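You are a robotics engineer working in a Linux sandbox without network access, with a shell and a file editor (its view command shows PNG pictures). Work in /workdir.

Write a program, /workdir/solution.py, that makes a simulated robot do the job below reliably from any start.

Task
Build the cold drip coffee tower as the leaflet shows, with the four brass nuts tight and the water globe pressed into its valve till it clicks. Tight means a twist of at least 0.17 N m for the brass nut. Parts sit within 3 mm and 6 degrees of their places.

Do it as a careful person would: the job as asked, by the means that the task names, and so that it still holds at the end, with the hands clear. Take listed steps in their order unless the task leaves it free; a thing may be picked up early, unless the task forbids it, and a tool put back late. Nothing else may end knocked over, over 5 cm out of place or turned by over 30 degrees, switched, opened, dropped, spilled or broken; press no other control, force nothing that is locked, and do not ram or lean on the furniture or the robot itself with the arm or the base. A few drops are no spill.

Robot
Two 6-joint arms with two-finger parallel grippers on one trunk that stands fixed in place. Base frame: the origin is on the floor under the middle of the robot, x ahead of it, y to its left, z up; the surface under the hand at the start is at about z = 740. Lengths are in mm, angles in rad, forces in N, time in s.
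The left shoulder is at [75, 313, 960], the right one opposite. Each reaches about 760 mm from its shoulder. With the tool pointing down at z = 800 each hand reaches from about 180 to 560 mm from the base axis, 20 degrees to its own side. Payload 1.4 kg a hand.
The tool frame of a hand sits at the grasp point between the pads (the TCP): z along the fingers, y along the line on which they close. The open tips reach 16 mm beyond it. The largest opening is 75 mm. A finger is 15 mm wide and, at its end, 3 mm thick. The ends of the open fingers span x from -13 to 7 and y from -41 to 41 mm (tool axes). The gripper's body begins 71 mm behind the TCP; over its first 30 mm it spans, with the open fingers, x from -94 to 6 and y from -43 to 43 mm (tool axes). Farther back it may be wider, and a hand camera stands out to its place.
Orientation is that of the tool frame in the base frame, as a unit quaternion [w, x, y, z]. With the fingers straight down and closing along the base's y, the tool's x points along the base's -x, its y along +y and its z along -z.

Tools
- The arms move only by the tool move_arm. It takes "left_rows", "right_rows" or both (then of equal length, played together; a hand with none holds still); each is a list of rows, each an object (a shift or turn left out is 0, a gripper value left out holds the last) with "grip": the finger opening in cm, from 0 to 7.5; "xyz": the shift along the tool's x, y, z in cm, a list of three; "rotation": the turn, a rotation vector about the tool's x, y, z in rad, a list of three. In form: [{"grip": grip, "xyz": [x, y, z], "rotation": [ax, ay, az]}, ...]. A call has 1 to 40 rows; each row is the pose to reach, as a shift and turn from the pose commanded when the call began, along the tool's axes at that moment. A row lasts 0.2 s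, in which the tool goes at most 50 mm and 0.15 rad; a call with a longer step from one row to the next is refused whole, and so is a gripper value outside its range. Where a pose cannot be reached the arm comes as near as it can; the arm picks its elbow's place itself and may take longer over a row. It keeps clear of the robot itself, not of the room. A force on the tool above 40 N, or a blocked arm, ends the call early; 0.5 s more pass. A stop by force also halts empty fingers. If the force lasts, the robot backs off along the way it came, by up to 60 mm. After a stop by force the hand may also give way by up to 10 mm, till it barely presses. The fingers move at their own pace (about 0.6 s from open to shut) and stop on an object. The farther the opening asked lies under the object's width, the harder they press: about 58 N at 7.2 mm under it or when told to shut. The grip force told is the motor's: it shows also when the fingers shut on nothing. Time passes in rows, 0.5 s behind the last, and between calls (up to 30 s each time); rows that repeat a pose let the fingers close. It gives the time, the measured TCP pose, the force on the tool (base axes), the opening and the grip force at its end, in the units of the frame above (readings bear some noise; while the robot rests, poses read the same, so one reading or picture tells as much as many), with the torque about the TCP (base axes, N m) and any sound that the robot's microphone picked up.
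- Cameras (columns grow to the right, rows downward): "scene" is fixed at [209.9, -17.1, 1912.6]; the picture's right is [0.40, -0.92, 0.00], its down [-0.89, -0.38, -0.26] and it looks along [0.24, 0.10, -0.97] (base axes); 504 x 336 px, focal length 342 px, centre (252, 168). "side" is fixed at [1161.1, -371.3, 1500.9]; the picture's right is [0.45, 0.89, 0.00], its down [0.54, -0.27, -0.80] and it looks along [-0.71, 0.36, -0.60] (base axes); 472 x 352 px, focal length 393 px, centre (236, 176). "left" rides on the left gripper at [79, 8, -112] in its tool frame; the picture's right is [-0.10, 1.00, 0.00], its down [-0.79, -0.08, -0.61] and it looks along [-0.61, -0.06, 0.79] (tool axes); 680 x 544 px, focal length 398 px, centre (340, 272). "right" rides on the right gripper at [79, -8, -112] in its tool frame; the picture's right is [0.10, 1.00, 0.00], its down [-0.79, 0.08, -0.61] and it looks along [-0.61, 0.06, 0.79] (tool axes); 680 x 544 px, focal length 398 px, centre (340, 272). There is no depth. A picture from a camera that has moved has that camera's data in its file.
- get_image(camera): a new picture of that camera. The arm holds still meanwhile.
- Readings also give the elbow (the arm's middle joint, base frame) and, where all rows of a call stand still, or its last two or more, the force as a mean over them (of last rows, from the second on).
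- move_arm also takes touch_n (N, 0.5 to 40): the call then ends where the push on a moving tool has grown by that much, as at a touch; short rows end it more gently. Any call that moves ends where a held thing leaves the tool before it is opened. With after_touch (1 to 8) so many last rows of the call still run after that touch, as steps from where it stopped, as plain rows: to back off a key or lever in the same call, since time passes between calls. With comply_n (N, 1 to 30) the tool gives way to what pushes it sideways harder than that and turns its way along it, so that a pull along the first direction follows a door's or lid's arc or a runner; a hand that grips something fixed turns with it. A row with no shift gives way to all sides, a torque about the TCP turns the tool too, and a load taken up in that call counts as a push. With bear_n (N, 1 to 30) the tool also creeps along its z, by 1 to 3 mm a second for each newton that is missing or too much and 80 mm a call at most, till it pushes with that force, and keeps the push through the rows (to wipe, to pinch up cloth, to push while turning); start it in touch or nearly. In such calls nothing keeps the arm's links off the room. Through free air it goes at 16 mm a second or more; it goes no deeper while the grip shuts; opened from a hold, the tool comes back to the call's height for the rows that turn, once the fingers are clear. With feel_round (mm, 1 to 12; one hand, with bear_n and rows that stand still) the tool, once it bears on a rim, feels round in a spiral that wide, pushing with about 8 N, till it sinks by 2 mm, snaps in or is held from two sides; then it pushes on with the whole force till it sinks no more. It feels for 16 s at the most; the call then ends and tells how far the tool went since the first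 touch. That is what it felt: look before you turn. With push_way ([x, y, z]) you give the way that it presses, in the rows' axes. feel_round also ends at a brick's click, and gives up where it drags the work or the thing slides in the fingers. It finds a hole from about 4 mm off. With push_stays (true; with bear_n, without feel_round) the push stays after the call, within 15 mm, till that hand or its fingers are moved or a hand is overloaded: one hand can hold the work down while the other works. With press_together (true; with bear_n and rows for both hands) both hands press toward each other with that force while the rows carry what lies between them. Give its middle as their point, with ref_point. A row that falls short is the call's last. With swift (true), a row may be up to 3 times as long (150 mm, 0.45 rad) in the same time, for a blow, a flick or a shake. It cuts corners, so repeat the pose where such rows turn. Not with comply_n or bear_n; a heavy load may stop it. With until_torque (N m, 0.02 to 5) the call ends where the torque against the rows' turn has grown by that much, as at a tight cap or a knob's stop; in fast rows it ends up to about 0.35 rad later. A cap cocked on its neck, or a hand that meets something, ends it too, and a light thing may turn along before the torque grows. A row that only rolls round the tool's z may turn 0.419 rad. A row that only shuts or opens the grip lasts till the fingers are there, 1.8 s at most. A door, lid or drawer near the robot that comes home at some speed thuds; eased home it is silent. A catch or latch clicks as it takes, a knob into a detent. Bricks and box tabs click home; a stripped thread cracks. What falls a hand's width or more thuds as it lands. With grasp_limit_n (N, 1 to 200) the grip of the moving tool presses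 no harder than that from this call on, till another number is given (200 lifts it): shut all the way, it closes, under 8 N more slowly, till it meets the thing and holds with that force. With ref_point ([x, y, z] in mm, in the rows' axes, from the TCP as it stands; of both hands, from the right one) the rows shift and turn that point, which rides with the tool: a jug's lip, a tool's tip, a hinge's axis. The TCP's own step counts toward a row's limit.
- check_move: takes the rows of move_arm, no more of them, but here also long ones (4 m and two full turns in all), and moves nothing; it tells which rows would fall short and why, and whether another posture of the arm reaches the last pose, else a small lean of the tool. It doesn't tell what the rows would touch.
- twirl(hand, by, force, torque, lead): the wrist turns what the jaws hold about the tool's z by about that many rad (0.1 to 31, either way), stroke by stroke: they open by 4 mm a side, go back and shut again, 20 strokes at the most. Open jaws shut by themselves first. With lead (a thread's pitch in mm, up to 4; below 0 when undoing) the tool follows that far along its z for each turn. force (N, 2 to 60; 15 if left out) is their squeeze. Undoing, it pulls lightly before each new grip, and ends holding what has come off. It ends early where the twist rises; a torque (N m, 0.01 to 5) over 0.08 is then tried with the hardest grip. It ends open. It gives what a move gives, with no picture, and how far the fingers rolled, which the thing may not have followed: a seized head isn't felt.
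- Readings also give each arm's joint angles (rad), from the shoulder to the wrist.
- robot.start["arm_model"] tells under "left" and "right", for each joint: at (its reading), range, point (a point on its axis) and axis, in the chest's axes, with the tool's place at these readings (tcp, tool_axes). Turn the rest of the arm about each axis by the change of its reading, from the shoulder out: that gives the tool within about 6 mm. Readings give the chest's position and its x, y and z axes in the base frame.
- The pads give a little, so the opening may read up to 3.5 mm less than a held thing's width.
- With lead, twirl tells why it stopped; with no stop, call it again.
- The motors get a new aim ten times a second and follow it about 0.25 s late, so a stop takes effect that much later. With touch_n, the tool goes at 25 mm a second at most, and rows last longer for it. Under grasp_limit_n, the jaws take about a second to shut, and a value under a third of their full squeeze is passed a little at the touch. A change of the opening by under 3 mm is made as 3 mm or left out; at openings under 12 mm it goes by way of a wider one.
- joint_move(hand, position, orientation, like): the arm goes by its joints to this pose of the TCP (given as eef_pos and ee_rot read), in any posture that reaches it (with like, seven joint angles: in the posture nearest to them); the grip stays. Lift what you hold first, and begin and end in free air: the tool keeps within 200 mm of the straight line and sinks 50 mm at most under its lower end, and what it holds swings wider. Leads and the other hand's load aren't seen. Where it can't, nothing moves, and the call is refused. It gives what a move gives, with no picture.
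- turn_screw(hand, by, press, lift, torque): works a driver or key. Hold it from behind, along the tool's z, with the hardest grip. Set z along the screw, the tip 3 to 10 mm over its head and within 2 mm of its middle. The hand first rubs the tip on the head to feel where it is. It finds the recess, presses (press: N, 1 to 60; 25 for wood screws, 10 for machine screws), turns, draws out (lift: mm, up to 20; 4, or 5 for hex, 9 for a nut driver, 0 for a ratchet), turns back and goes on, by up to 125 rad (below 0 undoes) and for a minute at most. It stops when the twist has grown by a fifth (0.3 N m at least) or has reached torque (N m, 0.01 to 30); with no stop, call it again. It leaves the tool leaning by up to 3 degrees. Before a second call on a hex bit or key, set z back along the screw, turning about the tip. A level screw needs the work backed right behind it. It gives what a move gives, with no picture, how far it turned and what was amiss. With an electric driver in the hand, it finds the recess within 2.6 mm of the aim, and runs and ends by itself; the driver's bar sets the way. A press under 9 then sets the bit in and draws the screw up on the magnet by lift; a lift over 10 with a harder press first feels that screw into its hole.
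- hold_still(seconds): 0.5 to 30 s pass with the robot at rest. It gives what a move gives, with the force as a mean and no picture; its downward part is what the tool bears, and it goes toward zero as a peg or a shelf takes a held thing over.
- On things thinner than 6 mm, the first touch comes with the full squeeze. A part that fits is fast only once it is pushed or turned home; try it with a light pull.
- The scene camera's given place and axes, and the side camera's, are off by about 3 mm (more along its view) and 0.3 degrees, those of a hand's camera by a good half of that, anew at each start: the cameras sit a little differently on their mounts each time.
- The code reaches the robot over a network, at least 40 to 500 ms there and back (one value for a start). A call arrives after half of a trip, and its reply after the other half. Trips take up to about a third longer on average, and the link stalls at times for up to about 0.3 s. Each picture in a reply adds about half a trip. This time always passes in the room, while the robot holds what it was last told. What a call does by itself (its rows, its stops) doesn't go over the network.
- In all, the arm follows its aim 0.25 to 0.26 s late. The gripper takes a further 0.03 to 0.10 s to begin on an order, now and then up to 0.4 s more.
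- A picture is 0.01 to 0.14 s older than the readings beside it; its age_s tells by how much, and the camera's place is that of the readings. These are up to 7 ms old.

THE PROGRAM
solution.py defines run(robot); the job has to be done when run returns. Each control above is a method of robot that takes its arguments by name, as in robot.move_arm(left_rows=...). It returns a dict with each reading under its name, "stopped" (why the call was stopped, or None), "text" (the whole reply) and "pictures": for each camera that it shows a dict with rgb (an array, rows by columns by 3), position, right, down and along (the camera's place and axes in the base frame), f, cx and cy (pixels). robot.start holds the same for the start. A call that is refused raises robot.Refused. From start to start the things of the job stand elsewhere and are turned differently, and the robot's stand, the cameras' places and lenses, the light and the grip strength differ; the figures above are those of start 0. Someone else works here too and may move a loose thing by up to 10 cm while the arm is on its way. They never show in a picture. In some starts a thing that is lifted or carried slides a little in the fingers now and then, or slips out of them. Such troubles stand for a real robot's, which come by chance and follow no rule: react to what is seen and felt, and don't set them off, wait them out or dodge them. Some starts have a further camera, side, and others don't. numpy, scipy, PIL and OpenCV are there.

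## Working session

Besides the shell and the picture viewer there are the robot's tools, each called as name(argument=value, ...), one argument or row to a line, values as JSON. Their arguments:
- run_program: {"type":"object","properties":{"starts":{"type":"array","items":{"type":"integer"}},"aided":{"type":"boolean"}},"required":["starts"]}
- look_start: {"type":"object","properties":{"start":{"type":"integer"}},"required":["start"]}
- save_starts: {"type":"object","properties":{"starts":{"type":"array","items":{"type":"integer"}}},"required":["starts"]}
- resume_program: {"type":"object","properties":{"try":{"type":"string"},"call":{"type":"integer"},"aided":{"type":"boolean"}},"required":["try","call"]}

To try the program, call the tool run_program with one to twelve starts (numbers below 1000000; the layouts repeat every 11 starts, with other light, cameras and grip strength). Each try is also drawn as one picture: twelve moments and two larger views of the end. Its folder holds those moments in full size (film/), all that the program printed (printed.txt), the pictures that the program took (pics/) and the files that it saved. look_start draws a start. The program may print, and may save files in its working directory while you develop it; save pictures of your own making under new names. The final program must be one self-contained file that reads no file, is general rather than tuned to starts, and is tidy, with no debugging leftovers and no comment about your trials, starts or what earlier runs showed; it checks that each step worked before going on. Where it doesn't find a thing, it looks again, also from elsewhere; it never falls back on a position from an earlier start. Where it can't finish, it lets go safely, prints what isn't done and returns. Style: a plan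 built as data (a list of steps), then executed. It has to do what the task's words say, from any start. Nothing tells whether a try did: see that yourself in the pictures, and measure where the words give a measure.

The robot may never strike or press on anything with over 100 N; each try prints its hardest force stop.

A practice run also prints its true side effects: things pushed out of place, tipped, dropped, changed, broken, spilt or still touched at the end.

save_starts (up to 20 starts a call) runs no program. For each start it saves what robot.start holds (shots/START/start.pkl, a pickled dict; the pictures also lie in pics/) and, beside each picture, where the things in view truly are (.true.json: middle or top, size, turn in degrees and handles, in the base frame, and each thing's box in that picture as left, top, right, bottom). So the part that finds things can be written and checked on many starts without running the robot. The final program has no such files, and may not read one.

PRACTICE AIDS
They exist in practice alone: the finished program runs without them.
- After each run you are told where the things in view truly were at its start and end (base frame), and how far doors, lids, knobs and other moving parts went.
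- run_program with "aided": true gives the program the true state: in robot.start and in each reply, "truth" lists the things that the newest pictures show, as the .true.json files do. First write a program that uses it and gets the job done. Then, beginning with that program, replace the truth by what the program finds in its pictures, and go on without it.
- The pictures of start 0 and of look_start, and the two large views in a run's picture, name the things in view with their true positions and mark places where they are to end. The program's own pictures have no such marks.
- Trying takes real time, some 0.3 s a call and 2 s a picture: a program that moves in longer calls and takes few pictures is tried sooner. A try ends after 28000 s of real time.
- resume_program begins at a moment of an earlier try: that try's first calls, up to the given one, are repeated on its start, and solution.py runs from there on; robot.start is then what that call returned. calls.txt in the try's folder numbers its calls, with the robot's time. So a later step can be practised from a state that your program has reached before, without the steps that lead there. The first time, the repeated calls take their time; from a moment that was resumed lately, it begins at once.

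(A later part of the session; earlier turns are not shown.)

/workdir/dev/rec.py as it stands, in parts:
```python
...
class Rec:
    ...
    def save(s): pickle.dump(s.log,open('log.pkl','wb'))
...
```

run_program(
  starts=[93,94,95,96,97,98,99,100,101,102,103,104],
  aided=false,
)

```text
start 93: the program ran to its end; ended at 2198 s after 955 calls; force stops 0; side effects: none; picture: runs/040_start93/film.png
truly, at the start (base frame, mm): stone tower base middle [506.0, 78.0, 754.0], turned -107.0 degrees; amber carafe middle [513.0, -141.0, 785.0], turned -94.0 degrees; dark pillar middle [372.0, 389.0, 825.0], turned -97.0 degrees; pale pillar middle [422.0, 383.0, 825.0], turned -97.0 degrees; dark pillar middle [366.0, 339.0, 825.0], turned -97.0 degrees; pale pillar middle [416.0, 334.0, 825.0], turned -97.0 degrees; dark pillar middle [360.0, 290.0, 825.0], turned -97.0 degrees; pale pillar middle [410.0, 284.0, 825.0], turned -97.0 degrees; dark pillar middle [355.0, 240.0, 825.0], turned -97.0 degrees; pale pillar middle [404.0, 234.0, 825.0], turned -97.0 degrees; tower shelf middle [565.0, 262.0, 746.0], turned 3.0 degrees; tower shelf middle [600.0, 415.0, 746.0], turned -1.0 degrees; glass grounds cup middle [689.0, -29.0, 796.0], turned -90.0 degrees; white filter disc middle [396.0, -144.0, 778.0], turned -123.0 degrees; brass drip valve middle [689.0, -111.0, 777.0], turned -90.0 degrees; globe lid middle [504.0, -276.0, 756.0], turned -83.0 degrees
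truly, at the end (base frame, mm): stone tower base middle [422.0, 4.0, 754.0], turned -63.0 degrees; dark pillar middle [351.0, 47.0, 829.0], turned -155.0 degrees; pale pillar middle [351.0, 47.0, 961.0], turned -157.0 degrees; dark pillar middle [413.0, -79.0, 829.0], turned -155.0 degrees; pale pillar middle [413.0, -79.0, 961.0], turned -157.0 degrees; dark pillar middle [431.0, 87.0, 829.0], turned -155.0 degrees; pale pillar middle [431.0, 87.0, 961.0], turned -157.0 degrees; dark pillar middle [494.0, -38.0, 829.0], turned -155.0 degrees; pale pillar middle [494.0, -38.0, 961.0], turned -157.0 degrees; tower shelf middle [422.0, 4.0, 1011.0], turned -63.0 degrees; tower shelf middle [422.0, 4.0, 889.0], turned -63.0 degrees; glass grounds cup middle [422.0, 4.0, 911.0], turned -79.0 degrees; brass drip valve middle [423.0, 2.0, 1014.0], turned -62.0 degrees; globe lid middle [422.0, 4.0, 1135.0], turned -43.0 degrees; brass nut middle [351.0, 47.0, 1025.0], turned -134.0 degrees; brass nut middle [413.0, -79.0, 1025.0], turned -94.0 degrees
The tower is built.

start 94: the program ran to its end; ended at 2592 s after 1047 calls; force stops 0; side effects: none; picture: runs/040_start94/film.png
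truly, at the start (base frame, mm): stone tower base middle [494.0, 19.0, 754.0], turned -83.0 degrees; amber carafe middle [404.0, -143.0, 785.0], turned -79.0 degrees; dark pillar middle [331.0, 345.0, 825.0], turned -86.0 degrees; pale pillar middle [380.0, 348.0, 825.0], turned -86.0 degrees; dark pillar middle [334.0, 295.0, 825.0], turned -86.0 degrees; pale pillar middle [384.0, 298.0, 825.0], turned -86.0 degrees; dark pillar middle [338.0, 245.0, 825.0], turned -86.0 degrees; pale pillar middle [388.0, 249.0, 825.0], turned -86.0 degrees; dark pillar middle [342.0, 195.0, 825.0], turned -86.0 degrees; pale pillar middle [392.0, 199.0, 825.0], turned -86.0 degrees; tower shelf middle [562.0, 205.0, 746.0], turned 6.0 degrees; tower shelf middle [522.0, 362.0, 746.0], turned -5.0 degrees; glass grounds cup middle [600.0, -169.0, 796.0], turned -60.0 degrees; white filter disc middle [480.0, -245.0, 778.0], turned -89.0 degrees; brass drip valve middle [640.0, -240.0, 777.0], turned -60.0 degrees; globe lid middle [488.0, -374.0, 756.0], turned -122.0 degrees
truly, at the end (base frame, mm): stone tower base middle [428.0, 9.0, 754.0], turned -47.0 degrees; dark pillar middle [347.0, 29.0, 829.0], turned -139.0 degrees; pale pillar middle [347.0, 29.0, 961.0], turned -141.0 degrees; dark pillar middle [443.0, -73.0, 829.0], turned -138.0 degrees; pale pillar middle [443.0, -73.0, 961.0], turned -141.0 degrees; dark pillar middle [413.0, 91.0, 829.0], turned -139.0 degrees; pale pillar middle [413.0, 91.0, 961.0], turned -141.0 degrees; dark pillar middle [509.0, -11.0, 829.0], turned -138.0 degrees; pale pillar middle [509.0, -11.0, 961.0], turned -141.0 degrees; tower shelf middle [428.0, 9.0, 1011.0], turned -47.0 degrees; tower shelf middle [428.0, 9.0, 889.0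], turned -47.0 degrees; glass grounds cup middle [428.0, 9.0, 911.0], turned -17.0 degrees; brass drip valve middle [429.0, 8.0, 1014.0], turned -45.0 degrees; globe lid middle [428.0, 9.0, 1135.0], turned -65.0 degrees; brass nut middle [413.0, 91.0, 1025.0], turned -164.0 degrees; brass nut middle [509.0, -11.0, 1025.0], turned -144.0 degrees
upper shelf: the shelf slipped from the fingers
nut 2: the nut sits askew
lid: the lid slipped from the fingers
The tower is built.

start 95: the program ran to its end; ended at 2402 s after 1012 calls; force stops 1, the hardest at 40 N; side effects: none; picture: runs/040_start95/film.png
truly, at the start (base frame, mm): stone tower base middle [505.0, 37.0, 754.0], turned -79.0 degrees; amber carafe middle [449.0, -140.0, 785.0], turned -93.0 degrees; dark pillar middle [345.0, 347.0, 825.0], turned -89.0 degrees; pale pillar middle [395.0, 348.0, 825.0], turned -89.0 degrees; dark pillar middle [346.0, 297.0, 825.0], turned -89.0 degrees; pale pillar middle [396.0, 298.0, 825.0], turned -89.0 degrees; dark pillar middle [347.0, 247.0, 825.0], turned -89.0 degrees; pale pillar middle [397.0, 248.0, 825.0], turned -89.0 degrees; dark pillar middle [348.0, 197.0, 825.0], turned -89.0 degrees; pale pillar middle [398.0, 198.0, 825.0], turned -89.0 degrees; tower shelf middle [573.0, 222.0, 746.0], turned -5.0 degrees; tower shelf middle [564.0, 381.0, 746.0], turned -3.0 degrees; glass grounds cup middle [651.0, -120.0, 796.0], turned -98.0 degrees; white filter disc middle [525.0, -236.0, 778.0], turned -129.0 degrees; brass drip valve middle [640.0, -201.0, 777.0], turned -98.0 degrees; globe lid middle [462.0, -371.0, 756.0], turned -66.0 degrees
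truly, at the end (base frame, mm): stone tower base middle [430.0, 5.0, 754.0], turned -63.0 degrees; amber carafe middle [430.0, 5.0, 808.0], turned -80.0 degrees; dark pillar middle [421.0, -78.0, 829.0], turned -155.0 degrees; pale pillar middle [421.0, -78.0, 961.0], turned -157.0 degrees; dark pillar middle [358.0, 47.0, 829.0], turned -155.0 degrees; pale pillar middle [358.0, 47.0, 961.0], turned -157.0 degrees; dark pillar middle [439.0, 88.0, 829.0], turned -155.0 degrees; pale pillar middle [439.0, 87.0, 961.0], turned -157.0 degrees; dark pillar middle [502.0, -38.0, 829.0], turned -155.0 degrees; pale pillar middle [502.0, -38.0, 961.0], turned -157.0 degrees; tower shelf middle [430.0, 5.0, 1011.0], turned -63.0 degrees; tower shelf middle [430.0, 5.0, 889.0], turned -63.0 degrees; glass grounds cup middle [430.0, 5.0, 911.0], turned -78.0 degrees; white filter disc middle [430.0, 5.0, 936.0], turned -104.0 degrees; brass drip valve middle [431.0, 3.0, 1014.0], turned -62.0 degrees; globe lid middle [430.0, 5.0, 1135.0], turned -9.0 degrees
The tower is built.

start 96: the program ran to its end; ended at 2567 s after 1024 calls; force stops 0; side effects: none; picture: runs/040_start96/film.png
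truly, at the start (base frame, mm): stone tower base middle [676.0, 12.0, 754.0], turned -65.0 degrees; amber carafe middle [520.0, -128.0, 785.0], turned -85.0 degrees; dark pillar middle [433.0, 353.0, 825.0], turned -79.0 degrees; pale pillar middle [482.0, 363.0, 825.0], turned -79.0 degrees; dark pillar middle [443.0, 304.0, 825.0], turned -79.0 degrees; pale pillar middle [492.0, 313.0, 825.0], turned -79.0 degrees; dark pillar middle [452.0, 255.0, 825.0], turned -79.0 degrees; pale pillar middle [501.0, 264.0, 825.0], turned -79.0 degrees; dark pillar middle [462.0, 206.0, 825.0], turned -79.0 degrees; pale pillar middle [511.0, 215.0, 825.0], turned -79.0 degrees; tower shelf middle [637.0, 224.0, 746.0], turned -2.0 degrees; tower shelf middle [689.0, 403.0, 746.0], turned -1.0 degrees; glass grounds cup middle [730.0, -162.0, 796.0], turned -63.0 degrees; white filter disc middle [446.0, -232.0, 778.0], turned -116.0 degrees; brass drip valve middle [768.0, -235.0, 777.0], turned -63.0 degrees; globe lid middle [473.0, -327.0, 756.0], turned -84.0 degrees
truly, at the end (base frame, mm): stone tower base middle [452.0, 19.0, 754.0], turned -78.0 degrees; amber carafe middle [453.0, 19.0, 808.0], turned -60.0 degrees; dark pillar middle [422.0, -58.0, 829.0], turned -170.0 degrees; pale pillar middle [422.0, -58.0, 961.0], turned -172.0 degrees; dark pillar middle [394.0, 79.0, 829.0], turned -80.0 degrees; pale pillar middle [394.0, 79.0, 961.0], turned -82.0 degrees; dark pillar middle [510.0, -40.0, 829.0], turned -170.0 degrees; pale pillar middle [510.0, -40.0, 961.0], turned -172.0 degrees; dark pillar middle [482.0, 97.0, 829.0], turned -80.0 degrees; pale pillar middle [482.0, 97.0, 961.0], turned -82.0 degrees; tower shelf middle [452.0, 19.0, 1011.0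], turned -78.0 degrees; tower shelf middle [452.0, 19.0, 889.0], turned -78.0 degrees; glass grounds cup middle [452.0, 19.0, 911.0], turned -34.0 degrees; white filter disc middle [452.0, 19.0, 936.0], turned -89.0 degrees; brass drip valve middle [453.0, 17.0, 1014.0], turned -77.0 degrees; globe lid middle [452.0, 19.0, 1135.0], turned -44.0 degrees
The tower is built.

start 97: the program ran to its end; ended at 2595 s after 1100 calls; force stops 0; side effects: none; picture: runs/040_start97/film.png
truly, at the start (base frame, mm): stone tower base middle [568.0, 28.0, 754.0], turned -109.0 degrees; amber carafe middle [519.0, -220.0, 785.0], turned -60.0 degrees; dark pillar middle [343.0, 332.0, 825.0], turned -72.0 degrees; pale pillar middle [390.0, 347.0, 825.0], turned -72.0 degrees; dark pillar middle [358.0, 284.0, 825.0], turned -72.0 degrees; pale pillar middle [405.0, 299.0, 825.0], turned -72.0 degrees; dark pillar middle [373.0, 236.0, 825.0], turned -72.0 degrees; pale pillar middle [420.0, 251.0, 825.0], turned -72.0 degrees; dark pillar middle [388.0, 189.0, 825.0], turned -72.0 degrees; pale pillar middle [435.0, 204.0, 825.0], turned -72.0 degrees; tower shelf middle [577.0, 221.0, 746.0], turned 8.0 degrees; tower shelf middle [578.0, 408.0, 746.0], turned -11.0 degrees; glass grounds cup middle [663.0, -157.0, 796.0], turned -97.0 degrees; white filter disc middle [412.0, -224.0, 778.0], turned -121.0 degrees; brass drip valve middle [654.0, -238.0, 777.0], turned -97.0 degrees; globe lid middle [421.0, -345.0, 756.0], turned -97.0 degrees
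truly, at the end (base frame, mm): stone tower base middle [424.0, -9.0, 754.0], turned -61.0 degrees; dark pillar middle [351.0, 30.0, 829.0], turned -153.0 degrees; pale pillar middle [418.0, -93.0, 961.0], turned -155.0 degrees; dark pillar middle [418.0, -92.0, 829.0], turned -153.0 degrees; pale pillar middle [430.0, 74.0, 961.0], turned -155.0 degrees; dark pillar middle [497.0, -49.0, 829.0], turned -153.0 degrees; pale pillar middle [351.0, 30.0, 961.0], turned -155.0 degrees; dark pillar middle [430.0, 74.0, 829.0], turned -153.0 degrees; pale pillar middle [497.0, -49.0, 961.0], turned -65.0 degrees; tower shelf middle [424.0, -10.0, 1011.0], turned -61.0 degrees; tower shelf middle [424.0, -9.0, 889.0], turned -61.0 degrees; glass grounds cup middle [425.0, -9.0, 911.0], turned -61.0 degrees; brass drip valve middle [426.0, -11.0, 1014.0], turned -61.0 degrees; globe lid middle [424.0, -10.0, 1135.0], turned -39.0 degrees; brass nut middle [430.0, 74.0, 1025.0], turned -130.0 degrees; brass nut middle [351.0, 30.0, 1025.0], turned -79.0 degrees
nut 3: the nut slipped from the fingers
The tower is built.

start 98: the program ran to its end; ended at 2536 s after 958 calls; force stops 0; side effects: none; picture: runs/040_start98/film.png
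truly, at the start (base frame, mm): stone tower base middle [570.0, 10.0, 754.0], turned -106.0 degrees; amber carafe middle [403.0, -146.0, 785.0], turned -81.0 degrees; dark pillar middle [393.0, 384.0, 825.0], turned -112.0 degrees; pale pillar middle [439.0, 365.0, 825.0], turned -112.0 degrees; dark pillar middle [374.0, 337.0, 825.0], turned -112.0 degrees; pale pillar middle [421.0, 319.0, 825.0], turned -112.0 degrees; dark pillar middle [355.0, 291.0, 825.0], turned -112.0 degrees; pale pillar middle [402.0, 272.0, 825.0], turned -112.0 degrees; dark pillar middle [337.0, 245.0, 825.0], turned -112.0 degrees; pale pillar middle [383.0, 226.0, 825.0], turned -112.0 degrees; tower shelf middle [626.0, 206.0, 746.0], turned 4.0 degrees; tower shelf middle [596.0, 390.0, 746.0], turned -10.0 degrees; glass grounds cup middle [603.0, -176.0, 796.0], turned -78.0 degrees; white filter disc middle [393.0, -252.0, 778.0], turned -90.0 degrees; brass drip valve middle [620.0, -256.0, 777.0], turned -78.0 degrees; globe lid middle [496.0, -246.0, 756.0], turned -78.0 degrees
truly, at the end (base frame, mm): stone tower base middle [432.0, -5.0, 754.0], turned -43.0 degrees; amber carafe middle [432.0, -5.0, 808.0], turned -74.0 degrees; dark pillar middle [350.0, 10.0, 829.0], turned -135.0 degrees; pale pillar middle [350.0, 10.0, 961.0], turned -137.0 degrees; dark pillar middle [453.0, -85.0, 829.0], turned -135.0 degrees; pale pillar middle [453.0, -85.0, 961.0], turned -137.0 degrees; dark pillar middle [411.0, 76.0, 829.0], turned -135.0 degrees; pale pillar middle [411.0, 76.0, 961.0], turned -137.0 degrees; dark pillar middle [514.0, -19.0, 829.0], turned -134.0 degrees; pale pillar middle [514.0, -19.0, 961.0], turned -137.0 degrees; tower shelf middle [432.0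, -5.0, 889.0], turned -43.0 degrees; tower shelf middle [432.0, -5.0, 1011.0], turned -43.0 degrees; glass grounds cup middle [432.0, -5.0, 911.0], turned -58.0 degrees; brass drip valve middle [434.0, -6.0, 1014.0], turned -42.0 degrees; globe lid middle [432.0, -5.0, 1135.0], turned -46.0 degrees; brass nut middle [411.0, 76.0, 1025.0], turned -70.0 degrees
The tower is built.

start 99: the program ran to its end; ended at 2688 s after 1034 calls; force stops 0; side effects: none; picture: runs/040_start99/film.png
truly, at the start (base frame, mm): stone tower base middle [507.0, 21.0, 754.0], turned -82.0 degrees; amber carafe middle [440.0, -147.0, 785.0], turned -102.0 degrees; dark pillar middle [390.0, 399.0, 825.0], turned -94.0 degrees; pale pillar middle [440.0, 396.0, 825.0], turned -94.0 degrees; dark pillar middle [386.0, 349.0, 825.0], turned -94.0 degrees; pale pillar middle [436.0, 346.0, 825.0], turned -94.0 degrees; dark pillar middle [383.0, 300.0, 825.0], turned -94.0 degrees; pale pillar middle [433.0, 296.0, 825.0], turned -94.0 degrees; dark pillar middle [379.0, 250.0, 825.0], turned -94.0 degrees; pale pillar middle [429.0, 246.0, 825.0], turned -94.0 degrees; tower shelf middle [635.0, 226.0, 746.0], turned -2.0 degrees; tower shelf middle [584.0, 385.0, 746.0], turned -7.0 degrees; glass grounds cup middle [659.0, -15.0, 796.0], turned -68.0 degrees; white filter disc middle [544.0, -144.0, 778.0], turned -71.0 degrees; brass drip valve middle [691.0, -90.0, 777.0], turned -68.0 degrees; globe lid middle [520.0, -346.0, 756.0], turned -79.0 degrees
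truly, at the end (base frame, mm): stone tower base middle [430.0, 17.0, 754.0], turned -46.0 degrees; amber carafe middle [431.0, 16.0, 808.0], turned -78.0 degrees; dark pillar middle [446.0, -65.0, 829.0], turned -138.0 degrees; pale pillar middle [349.0, 36.0, 961.0], turned -140.0 degrees; dark pillar middle [349.0, 36.0, 829.0], turned -138.0 degrees; pale pillar middle [446.0, -65.0, 961.0], turned -140.0 degrees; dark pillar middle [511.0, -3.0, 829.0], turned -138.0 degrees; pale pillar middle [414.0, 98.0, 961.0], turned -140.0 degrees; dark pillar middle [414.0, 98.0, 829.0], turned -138.0 degrees; pale pillar middle [511.0, -3.0, 961.0], turned -140.0 degrees; tower shelf middle [430.0, 17.0, 889.0], turned -46.0 degrees; tower shelf middle [430.0, 16.0, 1011.0], turned -46.0 degrees; glass grounds cup middle [430.0, 17.0, 911.0], turned -46.0 degrees; white filter disc middle [429.0, 16.0, 936.0], turned -43.0 degrees; brass drip valve middle [432.0, 15.0, 1014.0], turned -46.0 degrees; globe lid middle [430.0, 17.0, 1135.0], turned -35.0 degrees
carafe: the carafe slipped from the fingers
The tower is built.

start 100: the program ran to its end; ended at 2313 s after 970 calls; force stops 0; side effects: none; picture: runs/040_start100/film.png
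truly, at the start (base frame, mm): stone tower base middle [494.0, 31.0, 754.0], turned -87.0 degrees; amber carafe middle [507.0, -214.0, 785.0], turned -91.0 degrees; dark pillar middle [373.0, 373.0, 825.0], turned -91.0 degrees; pale pillar middle [423.0, 373.0, 825.0], turned -91.0 degrees; dark pillar middle [372.0, 323.0, 825.0], turned -91.0 degrees; pale pillar middle [422.0, 323.0, 825.0], turned -91.0 degrees; dark pillar middle [372.0, 273.0, 825.0], turned -91.0 degrees; pale pillar middle [422.0, 273.0, 825.0], turned -91.0 degrees; dark pillar middle [371.0, 223.0, 825.0], turned -91.0 degrees; pale pillar middle [421.0, 223.0, 825.0], turned -91.0 degrees; tower shelf middle [558.0, 213.0, 746.0], turned -5.0 degrees; tower shelf middle [567.0, 371.0, 746.0], turned -5.0 degrees; glass grounds cup middle [657.0, -65.0, 796.0], turned -77.0 degrees; white filter disc middle [420.0, -253.0, 778.0], turned -67.0 degrees; brass drip valve middle [675.0, -145.0, 777.0], turned -77.0 degrees; globe lid middle [382.0, -338.0, 756.0], turned -112.0 degrees
truly, at the end (base frame, mm): stone tower base middle [417.0, -1.0, 754.0], turned -55.0 degrees; amber carafe middle [416.0, -1.0, 808.0], turned -68.0 degrees; dark pillar middle [420.0, -84.0, 829.0], turned -147.0 degrees; pale pillar middle [340.0, 30.0, 961.0], turned -149.0 degrees; dark pillar middle [414.0, 82.0, 829.0], turned -147.0 degrees; pale pillar middle [420.0, -85.0, 961.0], turned -149.0 degrees; dark pillar middle [340.0, 30.0, 829.0], turned -147.0 degrees; pale pillar middle [493.0, -33.0, 961.0], turned -149.0 degrees; dark pillar middle [493.0, -33.0, 829.0], turned -147.0 degrees; pale pillar middle [414.0, 82.0, 961.0], turned -149.0 degrees; tower shelf middle [417.0, -1.0,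 1011.0], turned -55.0 degrees; tower shelf middle [417.0, -1.0, 889.0], turned -55.0 degrees; glass grounds cup middle [416.0, -1.0, 911.0], turned -71.0 degrees; white filter disc middle [416.0, -1.0, 936.0], turned -32.0 degrees; brass drip valve middle [418.0, -3.0, 1014.0], turned -54.0 degrees; globe lid middle [417.0, -1.0, 1135.0], turned -48.0 degrees
lower shelf: the shelf slipped from the fingers
nut 3: the nut is not where it should be
The tower is built.

start 101: the program ran to its end; ended at 2324 s after 1003 calls; force stops 0; side effects: none; picture: runs/040_start101/film.png
truly, at the start (base frame, mm): stone tower base middle [572.0, 33.0, 754.0], turned -72.0 degrees; amber carafe middle [452.0, -136.0, 785.0], turned -64.0 degrees; dark pillar middle [368.0, 349.0, 825.0], turned -96.0 degrees; pale pillar middle [418.0, 343.0, 825.0], turned -96.0 degrees; dark pillar middle [363.0, 299.0, 825.0], turned -96.0 degrees; pale pillar middle [412.0, 294.0, 825.0], turned -96.0 degrees; dark pillar middle [357.0, 250.0, 825.0], turned -96.0 degrees; pale pillar middle [407.0, 244.0, 825.0], turned -96.0 degrees; dark pillar middle [351.0, 200.0, 825.0], turned -96.0 degrees; pale pillar middle [401.0, 194.0, 825.0], turned -96.0 degrees; tower shelf middle [551.0, 217.0, 746.0], turned 3.0 degrees; tower shelf middle [578.0, 390.0, 746.0], turned 7.0 degrees; glass grounds cup middle [591.0, -188.0, 796.0], turned -82.0 degrees; white filter disc middle [450.0, -243.0, 778.0], turned -66.0 degrees; brass drip valve middle [602.0, -269.0, 777.0], turned -82.0 degrees; globe lid middle [485.0, -367.0, 756.0], turned -74.0 degrees
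truly, at the end (base frame, mm): stone tower base middle [421.0, 8.0, 754.0], turned -30.0 degrees; amber carafe middle [421.0, 7.0, 808.0], turned -50.0 degrees; dark pillar middle [337.0, 3.0, 829.0], turned -122.0 degrees; pale pillar middle [337.0, 3.0, 961.0], turned -124.0 degrees; dark pillar middle [459.0, -66.0, 829.0], turned -122.0 degrees; pale pillar middle [382.0, 81.0, 961.0], turned -124.0 degrees; dark pillar middle [382.0, 81.0, 829.0], turned -122.0 degrees; pale pillar middle [459.0, -66.0, 961.0], turned -124.0 degrees; dark pillar middle [504.0, 12.0, 829.0], turned -122.0 degrees; pale pillar middle [504.0, 12.0, 961.0], turned -124.0 degrees; tower shelf middle [421.0, 8.0, 1011.0], turned -30.0 degrees; tower shelf middle [421.0, 8.0, 889.0], turned -30.0 degrees; glass grounds cup middle [420.0, 7.0, 911.0], turned -45.0 degrees; white filter disc middle [421.0, 7.0, 936.0], turned -36.0 degrees; brass drip valve middle [422.0, 6.0, 1014.0], turned -29.0 degrees; globe lid middle [420.0, 7.0, 1135.0], turned -28.0 degrees
The tower is built.

start 102: the program ran to its end; ended at 2645 s after 1091 calls; force stops 0; side effects: none; picture: runs/040_start102/film.png
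truly, at the start (base frame, mm): stone tower base middle [563.0, 30.0, 754.0], turned -116.0 degrees; amber carafe middle [432.0, -150.0, 785.0], turned -93.0 degrees; dark pillar middle [362.0, 344.0, 825.0], turned -80.0 degrees; pale pillar middle [411.0, 352.0, 825.0], turned -80.0 degrees; dark pillar middle [370.0, 294.0, 825.0], turned -80.0 degrees; pale pillar middle [420.0, 303.0, 825.0], turned -80.0 degrees; dark pillar middle [379.0, 245.0, 825.0], turned -80.0 degrees; pale pillar middle [428.0, 253.0, 825.0], turned -80.0 degrees; dark pillar middle [387.0, 196.0, 825.0], turned -80.0 degrees; pale pillar middle [436.0, 204.0, 825.0], turned -80.0 degrees; tower shelf middle [605.0, 223.0, 746.0], turned 1.0 degrees; tower shelf middle [625.0, 371.0, 746.0], turned 4.0 degrees; glass grounds cup middle [541.0, -195.0, 796.0], turned -84.0 degrees; white filter disc middle [445.0, -264.0, 778.0], turned -100.0 degrees; brass drip valve middle [549.0, -276.0, 777.0], turned -84.0 degrees; globe lid middle [445.0, -361.0, 756.0], turned -84.0 degrees
truly, at the end (base frame, mm): stone tower base middle [410.0, 0.0, 754.0], turned -62.0 degrees; amber carafe middle [409.0, 0.0, 808.0], turned -65.0 degrees; dark pillar middle [403.0, -83.0, 829.0], turned -154.0 degrees; pale pillar middle [338.0, 41.0, 961.0], turned -156.0 degrees; dark pillar middle [338.0, 41.0, 829.0], turned -154.0 degrees; pale pillar middle [403.0, -83.0, 961.0], turned -156.0 degrees; dark pillar middle [418.0, 83.0, 829.0], turned -154.0 degrees; pale pillar middle [483.0, -41.0, 961.0], turned -156.0 degrees; dark pillar middle [483.0, -41.0, 829.0], turned -154.0 degrees; pale pillar middle [418.0, 83.0, 961.0], turned -156.0 degrees; tower shelf middle [410.0, 0.0, 1011.0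], turned -62.0 degrees; tower shelf middle [410.0, 0.0, 889.0], turned -63.0 degrees; glass grounds cup middle [410.0, 1.0, 911.0], turned -48.0 degrees; white filter disc middle [411.0, 0.0, 936.0], turned -58.0 degrees; brass drip valve middle [411.0, -2.0, 1014.0], turned -62.0 degrees; globe lid middle [410.0, 0.0, 1135.0], turned -27.0 degrees
base: the nut is not where it should be
upper shelf: the shelf slipped from the fingers
The tower is built.

start 103: the program ran to its end; ended at 2564 s after 916 calls; force stops 0; side effects: none; picture: runs/040_start103/film.png
truly, at the start (base frame, mm): stone tower base middle [522.0, 19.0, 754.0], turned -106.0 degrees; amber carafe middle [388.0, -139.0, 785.0], turned -95.0 degrees; dark pillar middle [397.0, 405.0, 825.0], turned -96.0 degrees; pale pillar middle [447.0, 400.0, 825.0], turned -96.0 degrees; dark pillar middle [392.0, 355.0, 825.0], turned -96.0 degrees; pale pillar middle [442.0, 350.0, 825.0], turned -96.0 degrees; dark pillar middle [387.0, 305.0, 825.0], turned -96.0 degrees; pale pillar middle [437.0, 300.0, 825.0], turned -96.0 degrees; dark pillar middle [382.0, 255.0, 825.0], turned -96.0 degrees; pale pillar middle [432.0, 251.0, 825.0], turned -96.0 degrees; tower shelf middle [598.0, 202.0, 746.0], turned 0.0 degrees; tower shelf middle [589.0, 396.0, 746.0], turned -2.0 degrees; glass grounds cup middle [545.0, -156.0, 796.0], turned -91.0 degrees; white filter disc middle [393.0, -250.0, 778.0], turned -81.0 degrees; brass drip valve middle [544.0, -238.0, 777.0], turned -91.0 degrees; globe lid middle [407.0, -337.0, 756.0], turned -69.0 degrees
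truly, at the end (base frame, mm): stone tower base middle [426.0, 8.0, 754.0], turned -50.0 degrees; amber carafe middle [426.0, 7.0, 808.0], turned -71.0 degrees; dark pillar middle [346.0, 32.0, 829.0], turned -142.0 degrees; pale pillar middle [346.0, 32.0, 961.0], turned -144.0 degrees; dark pillar middle [436.0, -75.0, 829.0], turned -142.0 degrees; pale pillar middle [436.0, -75.0, 961.0], turned -144.0 degrees; dark pillar middle [505.0, -17.0, 829.0], turned -142.0 degrees; pale pillar middle [415.0, 90.0, 961.0], turned -144.0 degrees; dark pillar middle [415.0, 90.0, 829.0], turned -142.0 degrees; pale pillar middle [505.0, -17.0, 961.0], turned -144.0 degrees; tower shelf middle [426.0, 8.0, 889.0], turned -50.0 degrees; tower shelf middle [426.0, 8.0, 1011.0], turned -50.0 degrees; glass grounds cup middle [425.0, 7.0, 911.0], turned -65.0 degrees; brass drip valve middle [427.0, 6.0, 1014.0], turned -50.0 degrees; globe lid middle [425.0, 8.0, 1135.0], turned -14.0 degrees; brass nut middle [415.0, 90.0, 1025.0], turned -149.0 degrees
The tower is built.

start 104: the program ran to its end; ended at 2659 s after 987 calls; force stops 0; side effects: none; picture: runs/040_start104/film.png
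truly, at the start (base frame, mm): stone tower base middle [506.0, 78.0, 754.0], turned -107.0 degrees; amber carafe middle [513.0, -141.0, 785.0], turned -94.0 degrees; dark pillar middle [372.0, 389.0, 825.0], turned -97.0 degrees; pale pillar middle [422.0, 383.0, 825.0], turned -97.0 degrees; dark pillar middle [366.0, 339.0, 825.0], turned -97.0 degrees; pale pillar middle [416.0, 334.0, 825.0], turned -97.0 degrees; dark pillar middle [360.0, 290.0, 825.0], turned -97.0 degrees; pale pillar middle [410.0, 284.0, 825.0], turned -97.0 degrees; dark pillar middle [355.0, 240.0, 825.0], turned -97.0 degrees; pale pillar middle [404.0, 234.0, 825.0], turned -97.0 degrees; tower shelf middle [565.0, 262.0, 746.0], turned 3.0 degrees; tower shelf middle [600.0, 415.0, 746.0], turned -1.0 degrees; glass grounds cup middle [689.0, -29.0, 796.0], turned -90.0 degrees; white filter disc middle [396.0, -144.0, 778.0], turned -123.0 degrees; brass drip valve middle [689.0, -111.0, 777.0], turned -90.0 degrees; globe lid middle [504.0, -276.0, 756.0], turned -83.0 degrees
truly, at the end (base frame, mm): stone tower base middle [426.0, -2.0, 754.0], turned -59.0 degrees; amber carafe middle [425.0, -2.0, 808.0], turned -61.0 degrees; dark pillar middle [351.0, 35.0, 829.0], turned -150.0 degrees; pale pillar middle [351.0, 35.0, 961.0], turned -153.0 degrees; dark pillar middle [428.0, 81.0, 829.0], turned -150.0 degrees; pale pillar middle [424.0, -85.0, 961.0], turned -152.0 degrees; dark pillar middle [424.0, -85.0, 829.0], turned -150.0 degrees; pale pillar middle [428.0, 81.0, 961.0], turned -153.0 degrees; dark pillar middle [501.0, -38.0, 829.0], turned -150.0 degrees; pale pillar middle [501.0, -38.0, 961.0], turned -152.0 degrees; tower shelf middle [426.0, -2.0,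 1011.0], turned -59.0 degrees; tower shelf middle [426.0, -2.0, 889.0], turned -59.0 degrees; glass grounds cup middle [426.0, -2.0, 911.0], turned -101.0 degrees; white filter disc middle [425.0, -1.0, 936.0], turned -103.0 degrees; brass drip valve middle [427.0, -4.0, 1014.0], turned -58.0 degrees; globe lid middle [425.0, -3.0, 1135.0], turned -54.0 degrees
base: the nut slipped from the fingers
The tower is built.
```

```bash
cd /workdir && ls runs/040_start93 runs/040_start93/film && for s in 93 94 95 96 97 98 99 100 101 102 103 104; do echo "== $s"; cat runs/040_start$s/printed.txt; done; python3 -c "
from PIL import Image
im=Image.open('runs/040_start93/film.png'); print(im.size)"
```

```text
runs/040_start93:
calls.txt
film
film.png
pics
printed.txt
solution.py

runs/040_start93/film:
00_0s.png
01_82s.png
02_182s.png
03_384s.png
04_595s.png
05_788s.png
06_1057s.png
07_1308s.png
08_1567s.png
09_1862s.png
10_2079s.png
11_2198s.png
== 93
The tower is built.
== 94
upper shelf: the shelf slipped from the fingers
nut 2: the nut sits askew
lid: the lid slipped from the fingers
The tower is built.
== 95
The tower is built.
== 96
The tower is built.
== 97
nut 3: the nut slipped from the fingers
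The tower is built.
== 98
The tower is built.
== 99
carafe: the carafe slipped from the fingers
The tower is built.
== 100
lower shelf: the shelf slipped from the fingers
nut 3: the nut is not where it should be
The tower is built.
== 101
The tower is built.
== 102
base: the nut is not where it should be
upper shelf: the shelf slipped from the fingers
The tower is built.
== 103
The tower is built.
== 104
base: the nut slipped from the fingers
The tower is built.
(1280, 1000)
```

View /workdir/runs/040_start94/film.png

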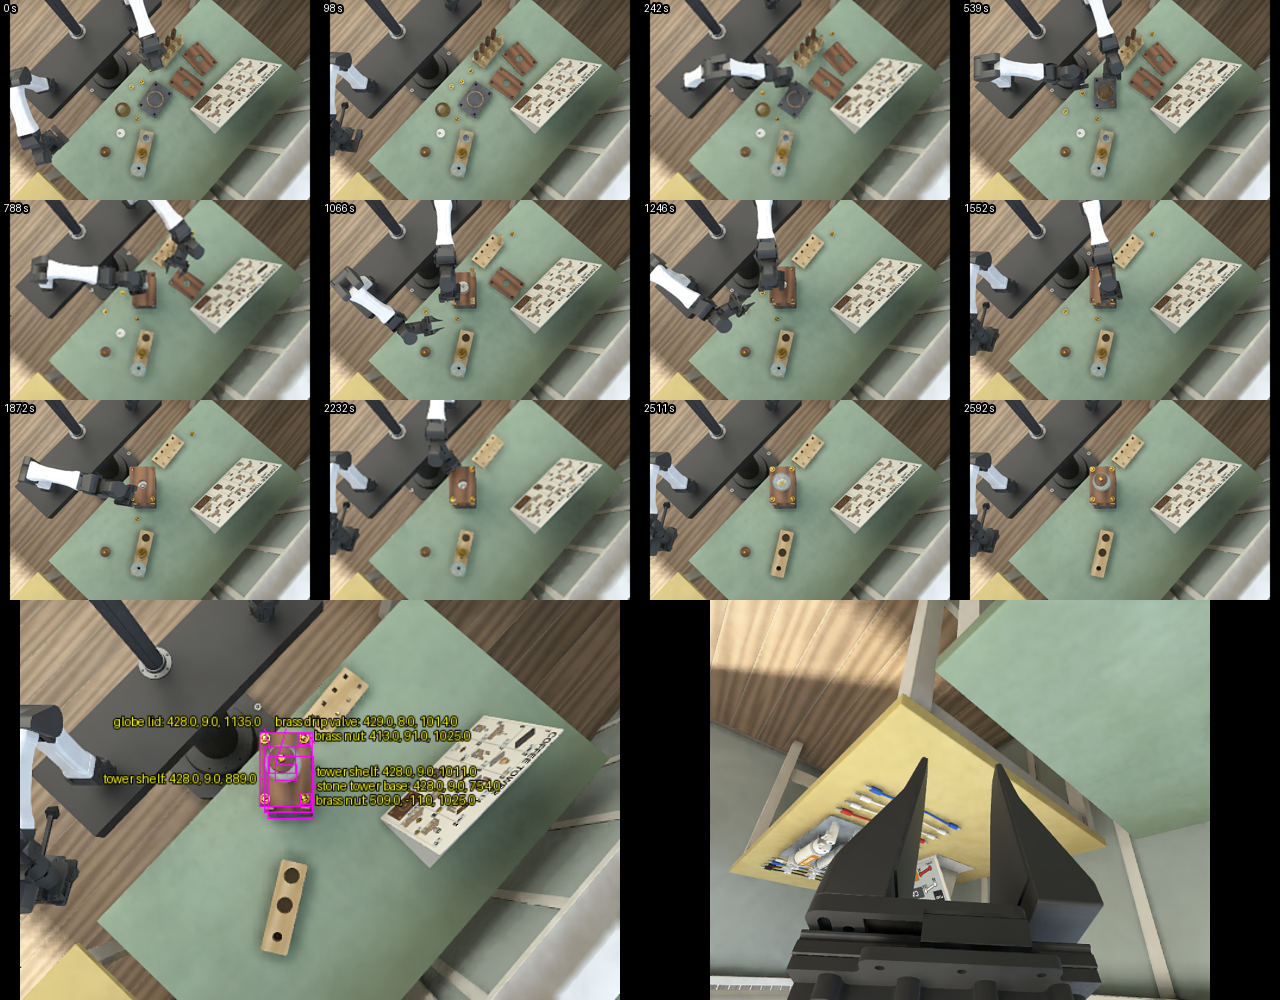

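```bash
cd /workdir && head -c 1500 runs/040_start93/calls.txt; echo; tail -n 8 runs/040_start93/calls.txt | cut -c1-300; grep -ciE "click" runs/040_start*/calls.txt; ls runs/040_start93/pics | tail -12; ls runs/040_start93/pics | wc -l; python3 - <<'E'
from PIL import Image, ImageDraw
import glob
ims=[]
for s in range(93,105):
    f=sorted(glob.glob(f'runs/040_start{s}/film/*.png'))[-1]
    im=Image.open(f).convert('RGB'); print(s,im.size)
    im=im.resize((504,336)); ImageDraw.Draw(im).text((4,4),str(s),fill=(255,0,0)); ims.append(im)
W=Image.new('RGB',(504*3,336*4))
for i,im in enumerate(ims): W.paste(im,((i%3)*504,(i//3)*336))
W.save('/tmp/end040.png')
E
```

```text
1 0.9 s joint_move
2 4.7 s move_arm
3 5.5 s joint_move
4 10.2 s move_arm
5 10.3 s get_image
6 13.6 s get_image
7 20.7 s move_arm
8 20.9 s get_image
9 25.9 s move_arm
10 26.0 s get_image
11 26.6 s get_image
12 33.4 s move_arm
13 33.4 s get_image
14 34.2 s get_image
15 38.3 s move_arm
16 38.3 s get_image
17 38.6 s get_image
18 43.4 s move_arm
19 43.4 s get_image
20 47.5 s move_arm
21 47.5 s get_image
22 51.9 s move_arm
23 52.0 s get_image
24 55.5 s move_arm
25 55.5 s get_image
26 59.1 s move_arm
27 59.2 s get_image
28 59.6 s get_image
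29 62.2 s move_arm
30 62.2 s get_image
31 62.8 s get_image
32 67.3 s move_arm
33 67.3 s get_image
34 72.8 s move_arm
35 79.7 s move_arm
36 79.7 s get_image
37 81.4 s get_image
38 82.0 s get_image
39 94.3 s move_arm
40 94.3 s get_image
41 95.4 s move_arm
42 95.5 s get_image
43 97.3 s move_arm
44 98.5 s move_arm
45 100.3 s move_arm
46 104.4 s move_arm
47 104.4 s get_image
48 106.0 s move_arm
49 108.5 s move_arm
50 111.2 s move_arm
51 112.8 s move_arm
52 115.3 s move_arm
53 116.3 s move_arm
54 117.5 s move_arm
55 118.8 s move_arm
56 122.3 s move_arm
57 122.4 s get_image
58 126.8 s move_arm
59 126.9 s get_image
60 133.5 s move_arm
61 133.5 s get_image
62 144.8 s move_arm
63 144.8 s get_image
64 145.9 s move_arm
65 146.0 s get_image
66 147.9 s move_arm
67 149.0 s move_arm
68 150.8 s move_arm
69 156.2 s move_arm
70 156.3 s get_image
71 157.7 s move_arm
72 160.2 s move_arm
73 161.6 s move_arm
74 164.1 s move_arm
75 165.1 s move_arm
76 166.3 s move_arm
77
948 2183.5 s move_arm
949 2185.0 s move_arm
950 2185.1 s get_image
951 2185.2 s get_image
952 2185.4 s get_image
953 2192.7 s move_arm
954 2198.1 s move_arm
955 2198.1 s get_image
runs/040_start100/calls.txt:0
runs/040_start101/calls.txt:0
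runs/040_start102/calls.txt:0
runs/040_start103/calls.txt:0
runs/040_start104/calls.txt:0
runs/040_start93/calls.txt:0
runs/040_start94/calls.txt:0
runs/040_start95/calls.txt:0
runs/040_start96/calls.txt:0
runs/040_start97/calls.txt:0
runs/040_start98/calls.txt:0
runs/040_start99/calls.txt:0
984_scene.json
984_scene.png
986_right.json
986_right.png
988_right.json
988_right.png
994_right.json
994_right.png
995_left.json
995_left.png
999_right.json
999_right.png
546
93 (640, 400)
94 (640, 400)
95 (640, 400)
96 (640, 400)
97 (640, 400)
98 (640, 400)
99 (640, 400)
100 (640, 400)
101 (640, 400)
102 (640, 400)
103 (640, 400)
104 (640, 400)
```

View /tmp/end040.png

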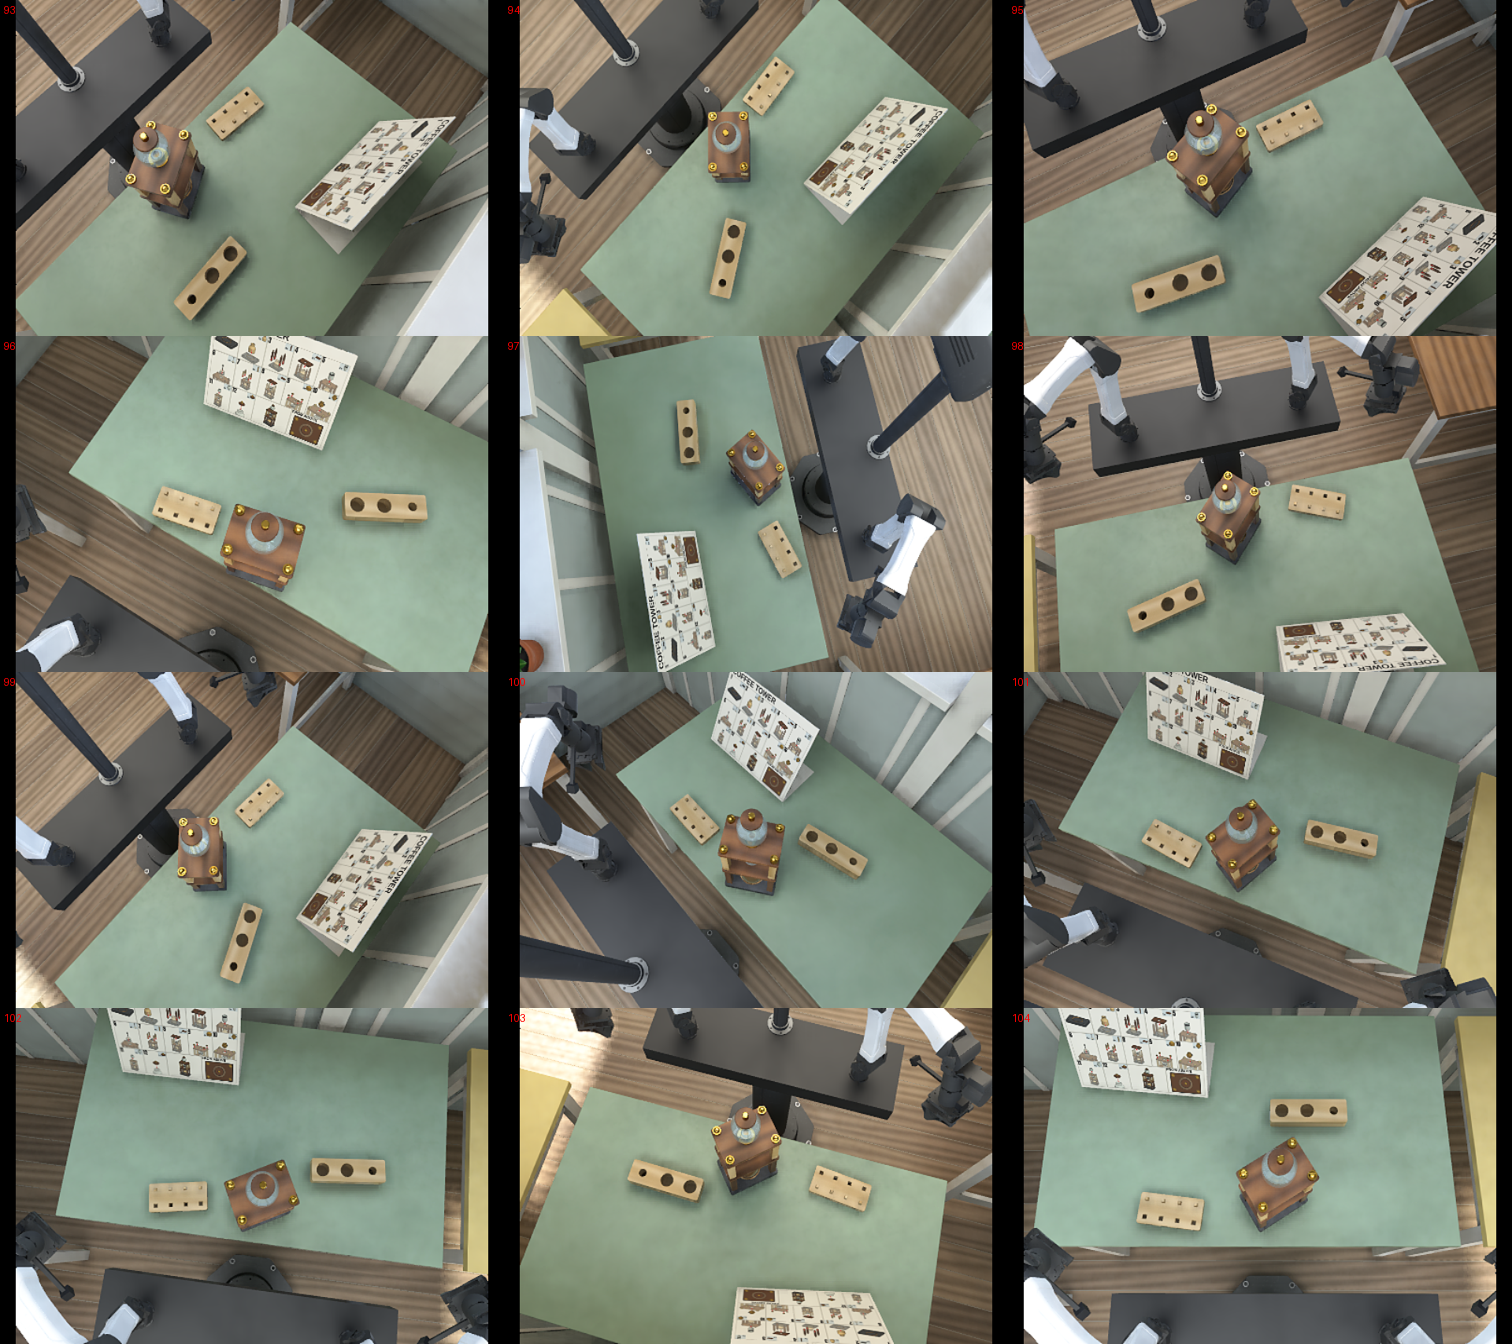

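```bash
cd /workdir && cat src/z_plan.py && cat src/k_nuts.py
```

```text
# ---------------------------------------------------------------------------------- the plan
# A step is a label and a skill; for a part, also its kind, the label of what it sits on, and its seat there.

PLAN = [
    ("survey", survey),
    ("calibration", calibrate),
    ("base", bring_base),
    ("carafe", fit, "carafe", "base", at(0, 0, 24)),
    *[(f"dark pillar {k + 1}", fit, "dark pillar", "base", at(*CORNERS[k] + 24 * UP)) for k in (0, 2, 1, 3)],
    ("lower shelf", fit, "shelf", "base", at(0, 0, 144)),
    ("cup", fit, "cup", "lower shelf", at(0, 0, 12)),
    ("filter", fit, "filter", "cup", at(0, 0, 4)),
    *[(f"pale pillar {k}", fit, "pale pillar", f"dark pillar {k}", at(0, 0, 132)) for k in (1, 3, 2, 4)],
    ("upper shelf", fit, "shelf", "base", at(0, 0, 266)),
    *[(f"nut {k}", screw, "nut", f"pale pillar {k}", at(0, 0, 122)) for k in (1, 2, 3, 4)],
    ("valve", fit, "valve", "upper shelf", at(0, 0, 12, np.pi / 2)),
    ("globe", fit, "globe", "valve", at(0, 0, 26.5)),
    ("lid", fit, "lid", "globe", at(0, 0, 76.5)),
    ("last check", last_check),
]
ATTEMPTS = 10


def recover(world, done):
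    """Takes stock after a mishap, and brings the base back if it has been moved while its near holes are free."""
    take_stock(world)
    base = done.get("base")
    if base and "dark pillar 2" not in done and apart(base.middle(), base.home[1][:3, 3]) > 20:
        bring_base(world)


def carry_out(world, done, label, skill, name=None, support=None, seat=None):
    """Does a step; after a mishap it recovers and tries again. Returns whether the step is done."""
    for attempt in range(ATTEMPTS):
        try:
            if "survey" in done and attempt:
                recover(world, done)
            elif "survey" in done:
                glance(world)
            done[label] = skill(world, name, done[support], seat) if name else skill(world)
            keep(label, world, done)
            return True
        except Exception as trouble:
            print(f"{label}: {trouble}")
            world.mishaps += 1
            mishap(world)
    return False


def let_go(world):
    """Puts down what is held and takes the hands away."""
    for arm in world.arms.values():
            if arm.held:
                put_back(world, arm)
            arm.park()


def run(robot):
    world, done = World(robot), {}
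    if all(carry_out(world, done, *step) for step in PLAN):
        print("The tower is built.")
    else:
        let_go(world)
        print("Not done:", ", ".join(label for label, *_ in PLAN if label not in done))


# ---------------------------------------------------------------------------------- the nuts

PITCH, THREAD = 1.0, 6.4
CLEAR, LIGHT = 38.0, 20.5       # openings
TIGHT, AIMED = 0.35, 0.45       # N m as read, which includes about 0.1 of the joints' friction


class Swing:
    """A hand that turns a nut. It can't point straight down on top of the tower, so it leans and swings about the nut."""

    def __init__(self, world, nut):
        """Chooses the arm and tilt that give the widest stroke."""
        self.world, self.nut, self.middle, choices = world, nut, 0.0, []
        obstacles, turns = world.obstacles(but=[nut]), np.arange(-1.5, 1.51, 0.05)
        for self.arm, self.tilt in itertools.product(world.arms.values(), np.radians((30, 37, 44, 51, 58))):
            for free, run in itertools.groupby(turns, lambda turn: self.free(turn, obstacles)):
                run = list(run)
                half = min((run[-1] - run[0]) / 2 - 0.03, 1.15)
                if free and half > 0.25:
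                    choices.append((half - 0.6 * self.tilt, self.arm.side, self.tilt, np.mean(run), half))
        if not choices:
            raise Trouble("no hand can turn the nut")
        _, side, self.tilt, self.middle, self.half = max(choices)
        self.arm = world.arms[side]
        note("swing", side, np.degrees(self.tilt), self.middle, self.half)

    def pose(self, turn, lift=0.0):
        point = apply(self.nut.pose(), (0, 0, 8.3 + lift))
        radial = np.arctan2(*(point - shoulder(self.arm.side))[1::-1])
        return hand_pose(point, radial + self.middle + turn, self.tilt) @ at(*-TIPS)

    def free(self, turn, obstacles):
        q, room = self.arm.model.solve(self.pose(turn, 3))
        return room > 0.07 and self.arm.clearance([q], obstacles, which=np.s_[1:4])[0] > 14

    def joints(self, turns):
        return [self.arm.reach(self.pose(turn)) for turn in turns]

    def go(self, turn):
        now = yaw_of(self.arm.pose() @ inv(self.pose(0)))
        self.arm.follow(self.joints(np.linspace(now, turn, int(abs(turn - now) / 0.12) + 4)[1:]))

    def leave(self):
        self.go(0)
        self.arm.line(self.pose(0, 25), step=8)

    def see(self):
        """Looks how high the nut is on its stud. Returns whether it is there."""
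        nut, side = self.nut, self.arm.side
        self.world.look(side)
        for sway in (0.25, 1.0):
            nut.put(nut.carrier, at(0, 0, nut.T[2, 3]), [sway, sway, 1.2, 0.004, 0.004, 0.01])
            if self.world.observe(side, nut):
                note("thread", nut.T[:3, 3], sway)
                return True
        return False

    def run_down(self, count, lowest):
        """Makes so many strokes with a light grip, which slips, or walks off the nut, once that is home."""
        arm, nut = self.arm, self.nut
        self.go(self.half)
        commands, grips = [arm.command], [CLEAR]
        for _ in range(count):
            nut.T[2, 3] = max(nut.T[2, 3] - PITCH * self.half / np.pi, lowest)
            for way, rows, push, grip in ((1, 13, -UP, LIGHT), (-1, 10, 0 * UP, CLEAR)):
                qs = self.joints(way * self.half * np.cos(np.linspace(0, np.pi, rows)))
                commands += commands[-1:] + arm.leading(qs[0], qs[1:], push)[:-1]
                grips += [grip] * rows
        stopped = arm.send(commands[1:] + commands[-1:], grip=grips[1:] + [CLEAR], swift=True)["stopped"]
        if stopped and "left the tool" not in stopped:
            raise Trouble("the hand was stopped at a nut")
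        if stopped:
            arm.grip(CLEAR)
            self.go(self.half)

    def wrench(self):
        """Turns the nut with the full grip, a little at a time, if and as far as it resists. Returns the most that it took."""
        arm, twists = self.arm, [0.0]
        turns = np.arange(min(self.half, 0.6), -self.half, -0.05)
        self.go(turns[0])
        arm.shake(self.pose(turns[0]))
        arm.grip(0)
        for turn in turns[1:]:
            stopped = arm.send(arm.leading(arm.q, self.joints([turn]), twist=-1000 * max(twists[-1] - 0.1, 0)))["stopped"]
            twists.append((arm.torque - np.cross(arm.pose()[:3, :3] @ TIPS, arm.force) / 1000)[2])
            if stopped or twists[-1] > AIMED or len(twists) > 9 and max(twists[-4:]) < 0.19:
                break
        note("twists", np.array(twists), arm.force, arm.opening)
        if max(twists) > 0.25:
            # The pillar has turned along in its holes; going back a little centres it again.
            arm.follow(self.joints(turn + np.array([0.05, 0.1, 0.15])))
        arm.grip(CLEAR)
        return max(twists)


def screw(world, name, pillar, seat):
    """Sets a nut on a pillar's stud and turns it till it is tight."""
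    nut = fit(world, name, pillar, shifted(seat, THREAD * UP))
    swing, down, twist, tight = Swing(world, nut), seat[2, 3], 0.0, 0
    arm = swing.arm
    world.other(arm).park()
    arm.travel(swing.pose(0, 25), grip=CLEAR)
    if not swing.see():
        raise nut.missed()
    arm.line(swing.pose(0), step=5)
    for _ in range(16):
        if twist < 0.28:
            swing.run_down(int(np.clip((nut.T[2, 3] - down - 0.6) / PITCH * np.pi / swing.half, 3, 7)), down)
            if not swing.see():
                swing.leave()
                if not swing.see():
                    raise nut.missed()
                arm.line(swing.pose(0), step=5)
        twist = swing.wrench() if nut.T[2, 3] - down < 2 else 0.0
        tight += twist > TIGHT
        if twist > AIMED or tight > 1:
            swing.leave()
            return nut
    raise Trouble("a nut does not get tight")
```

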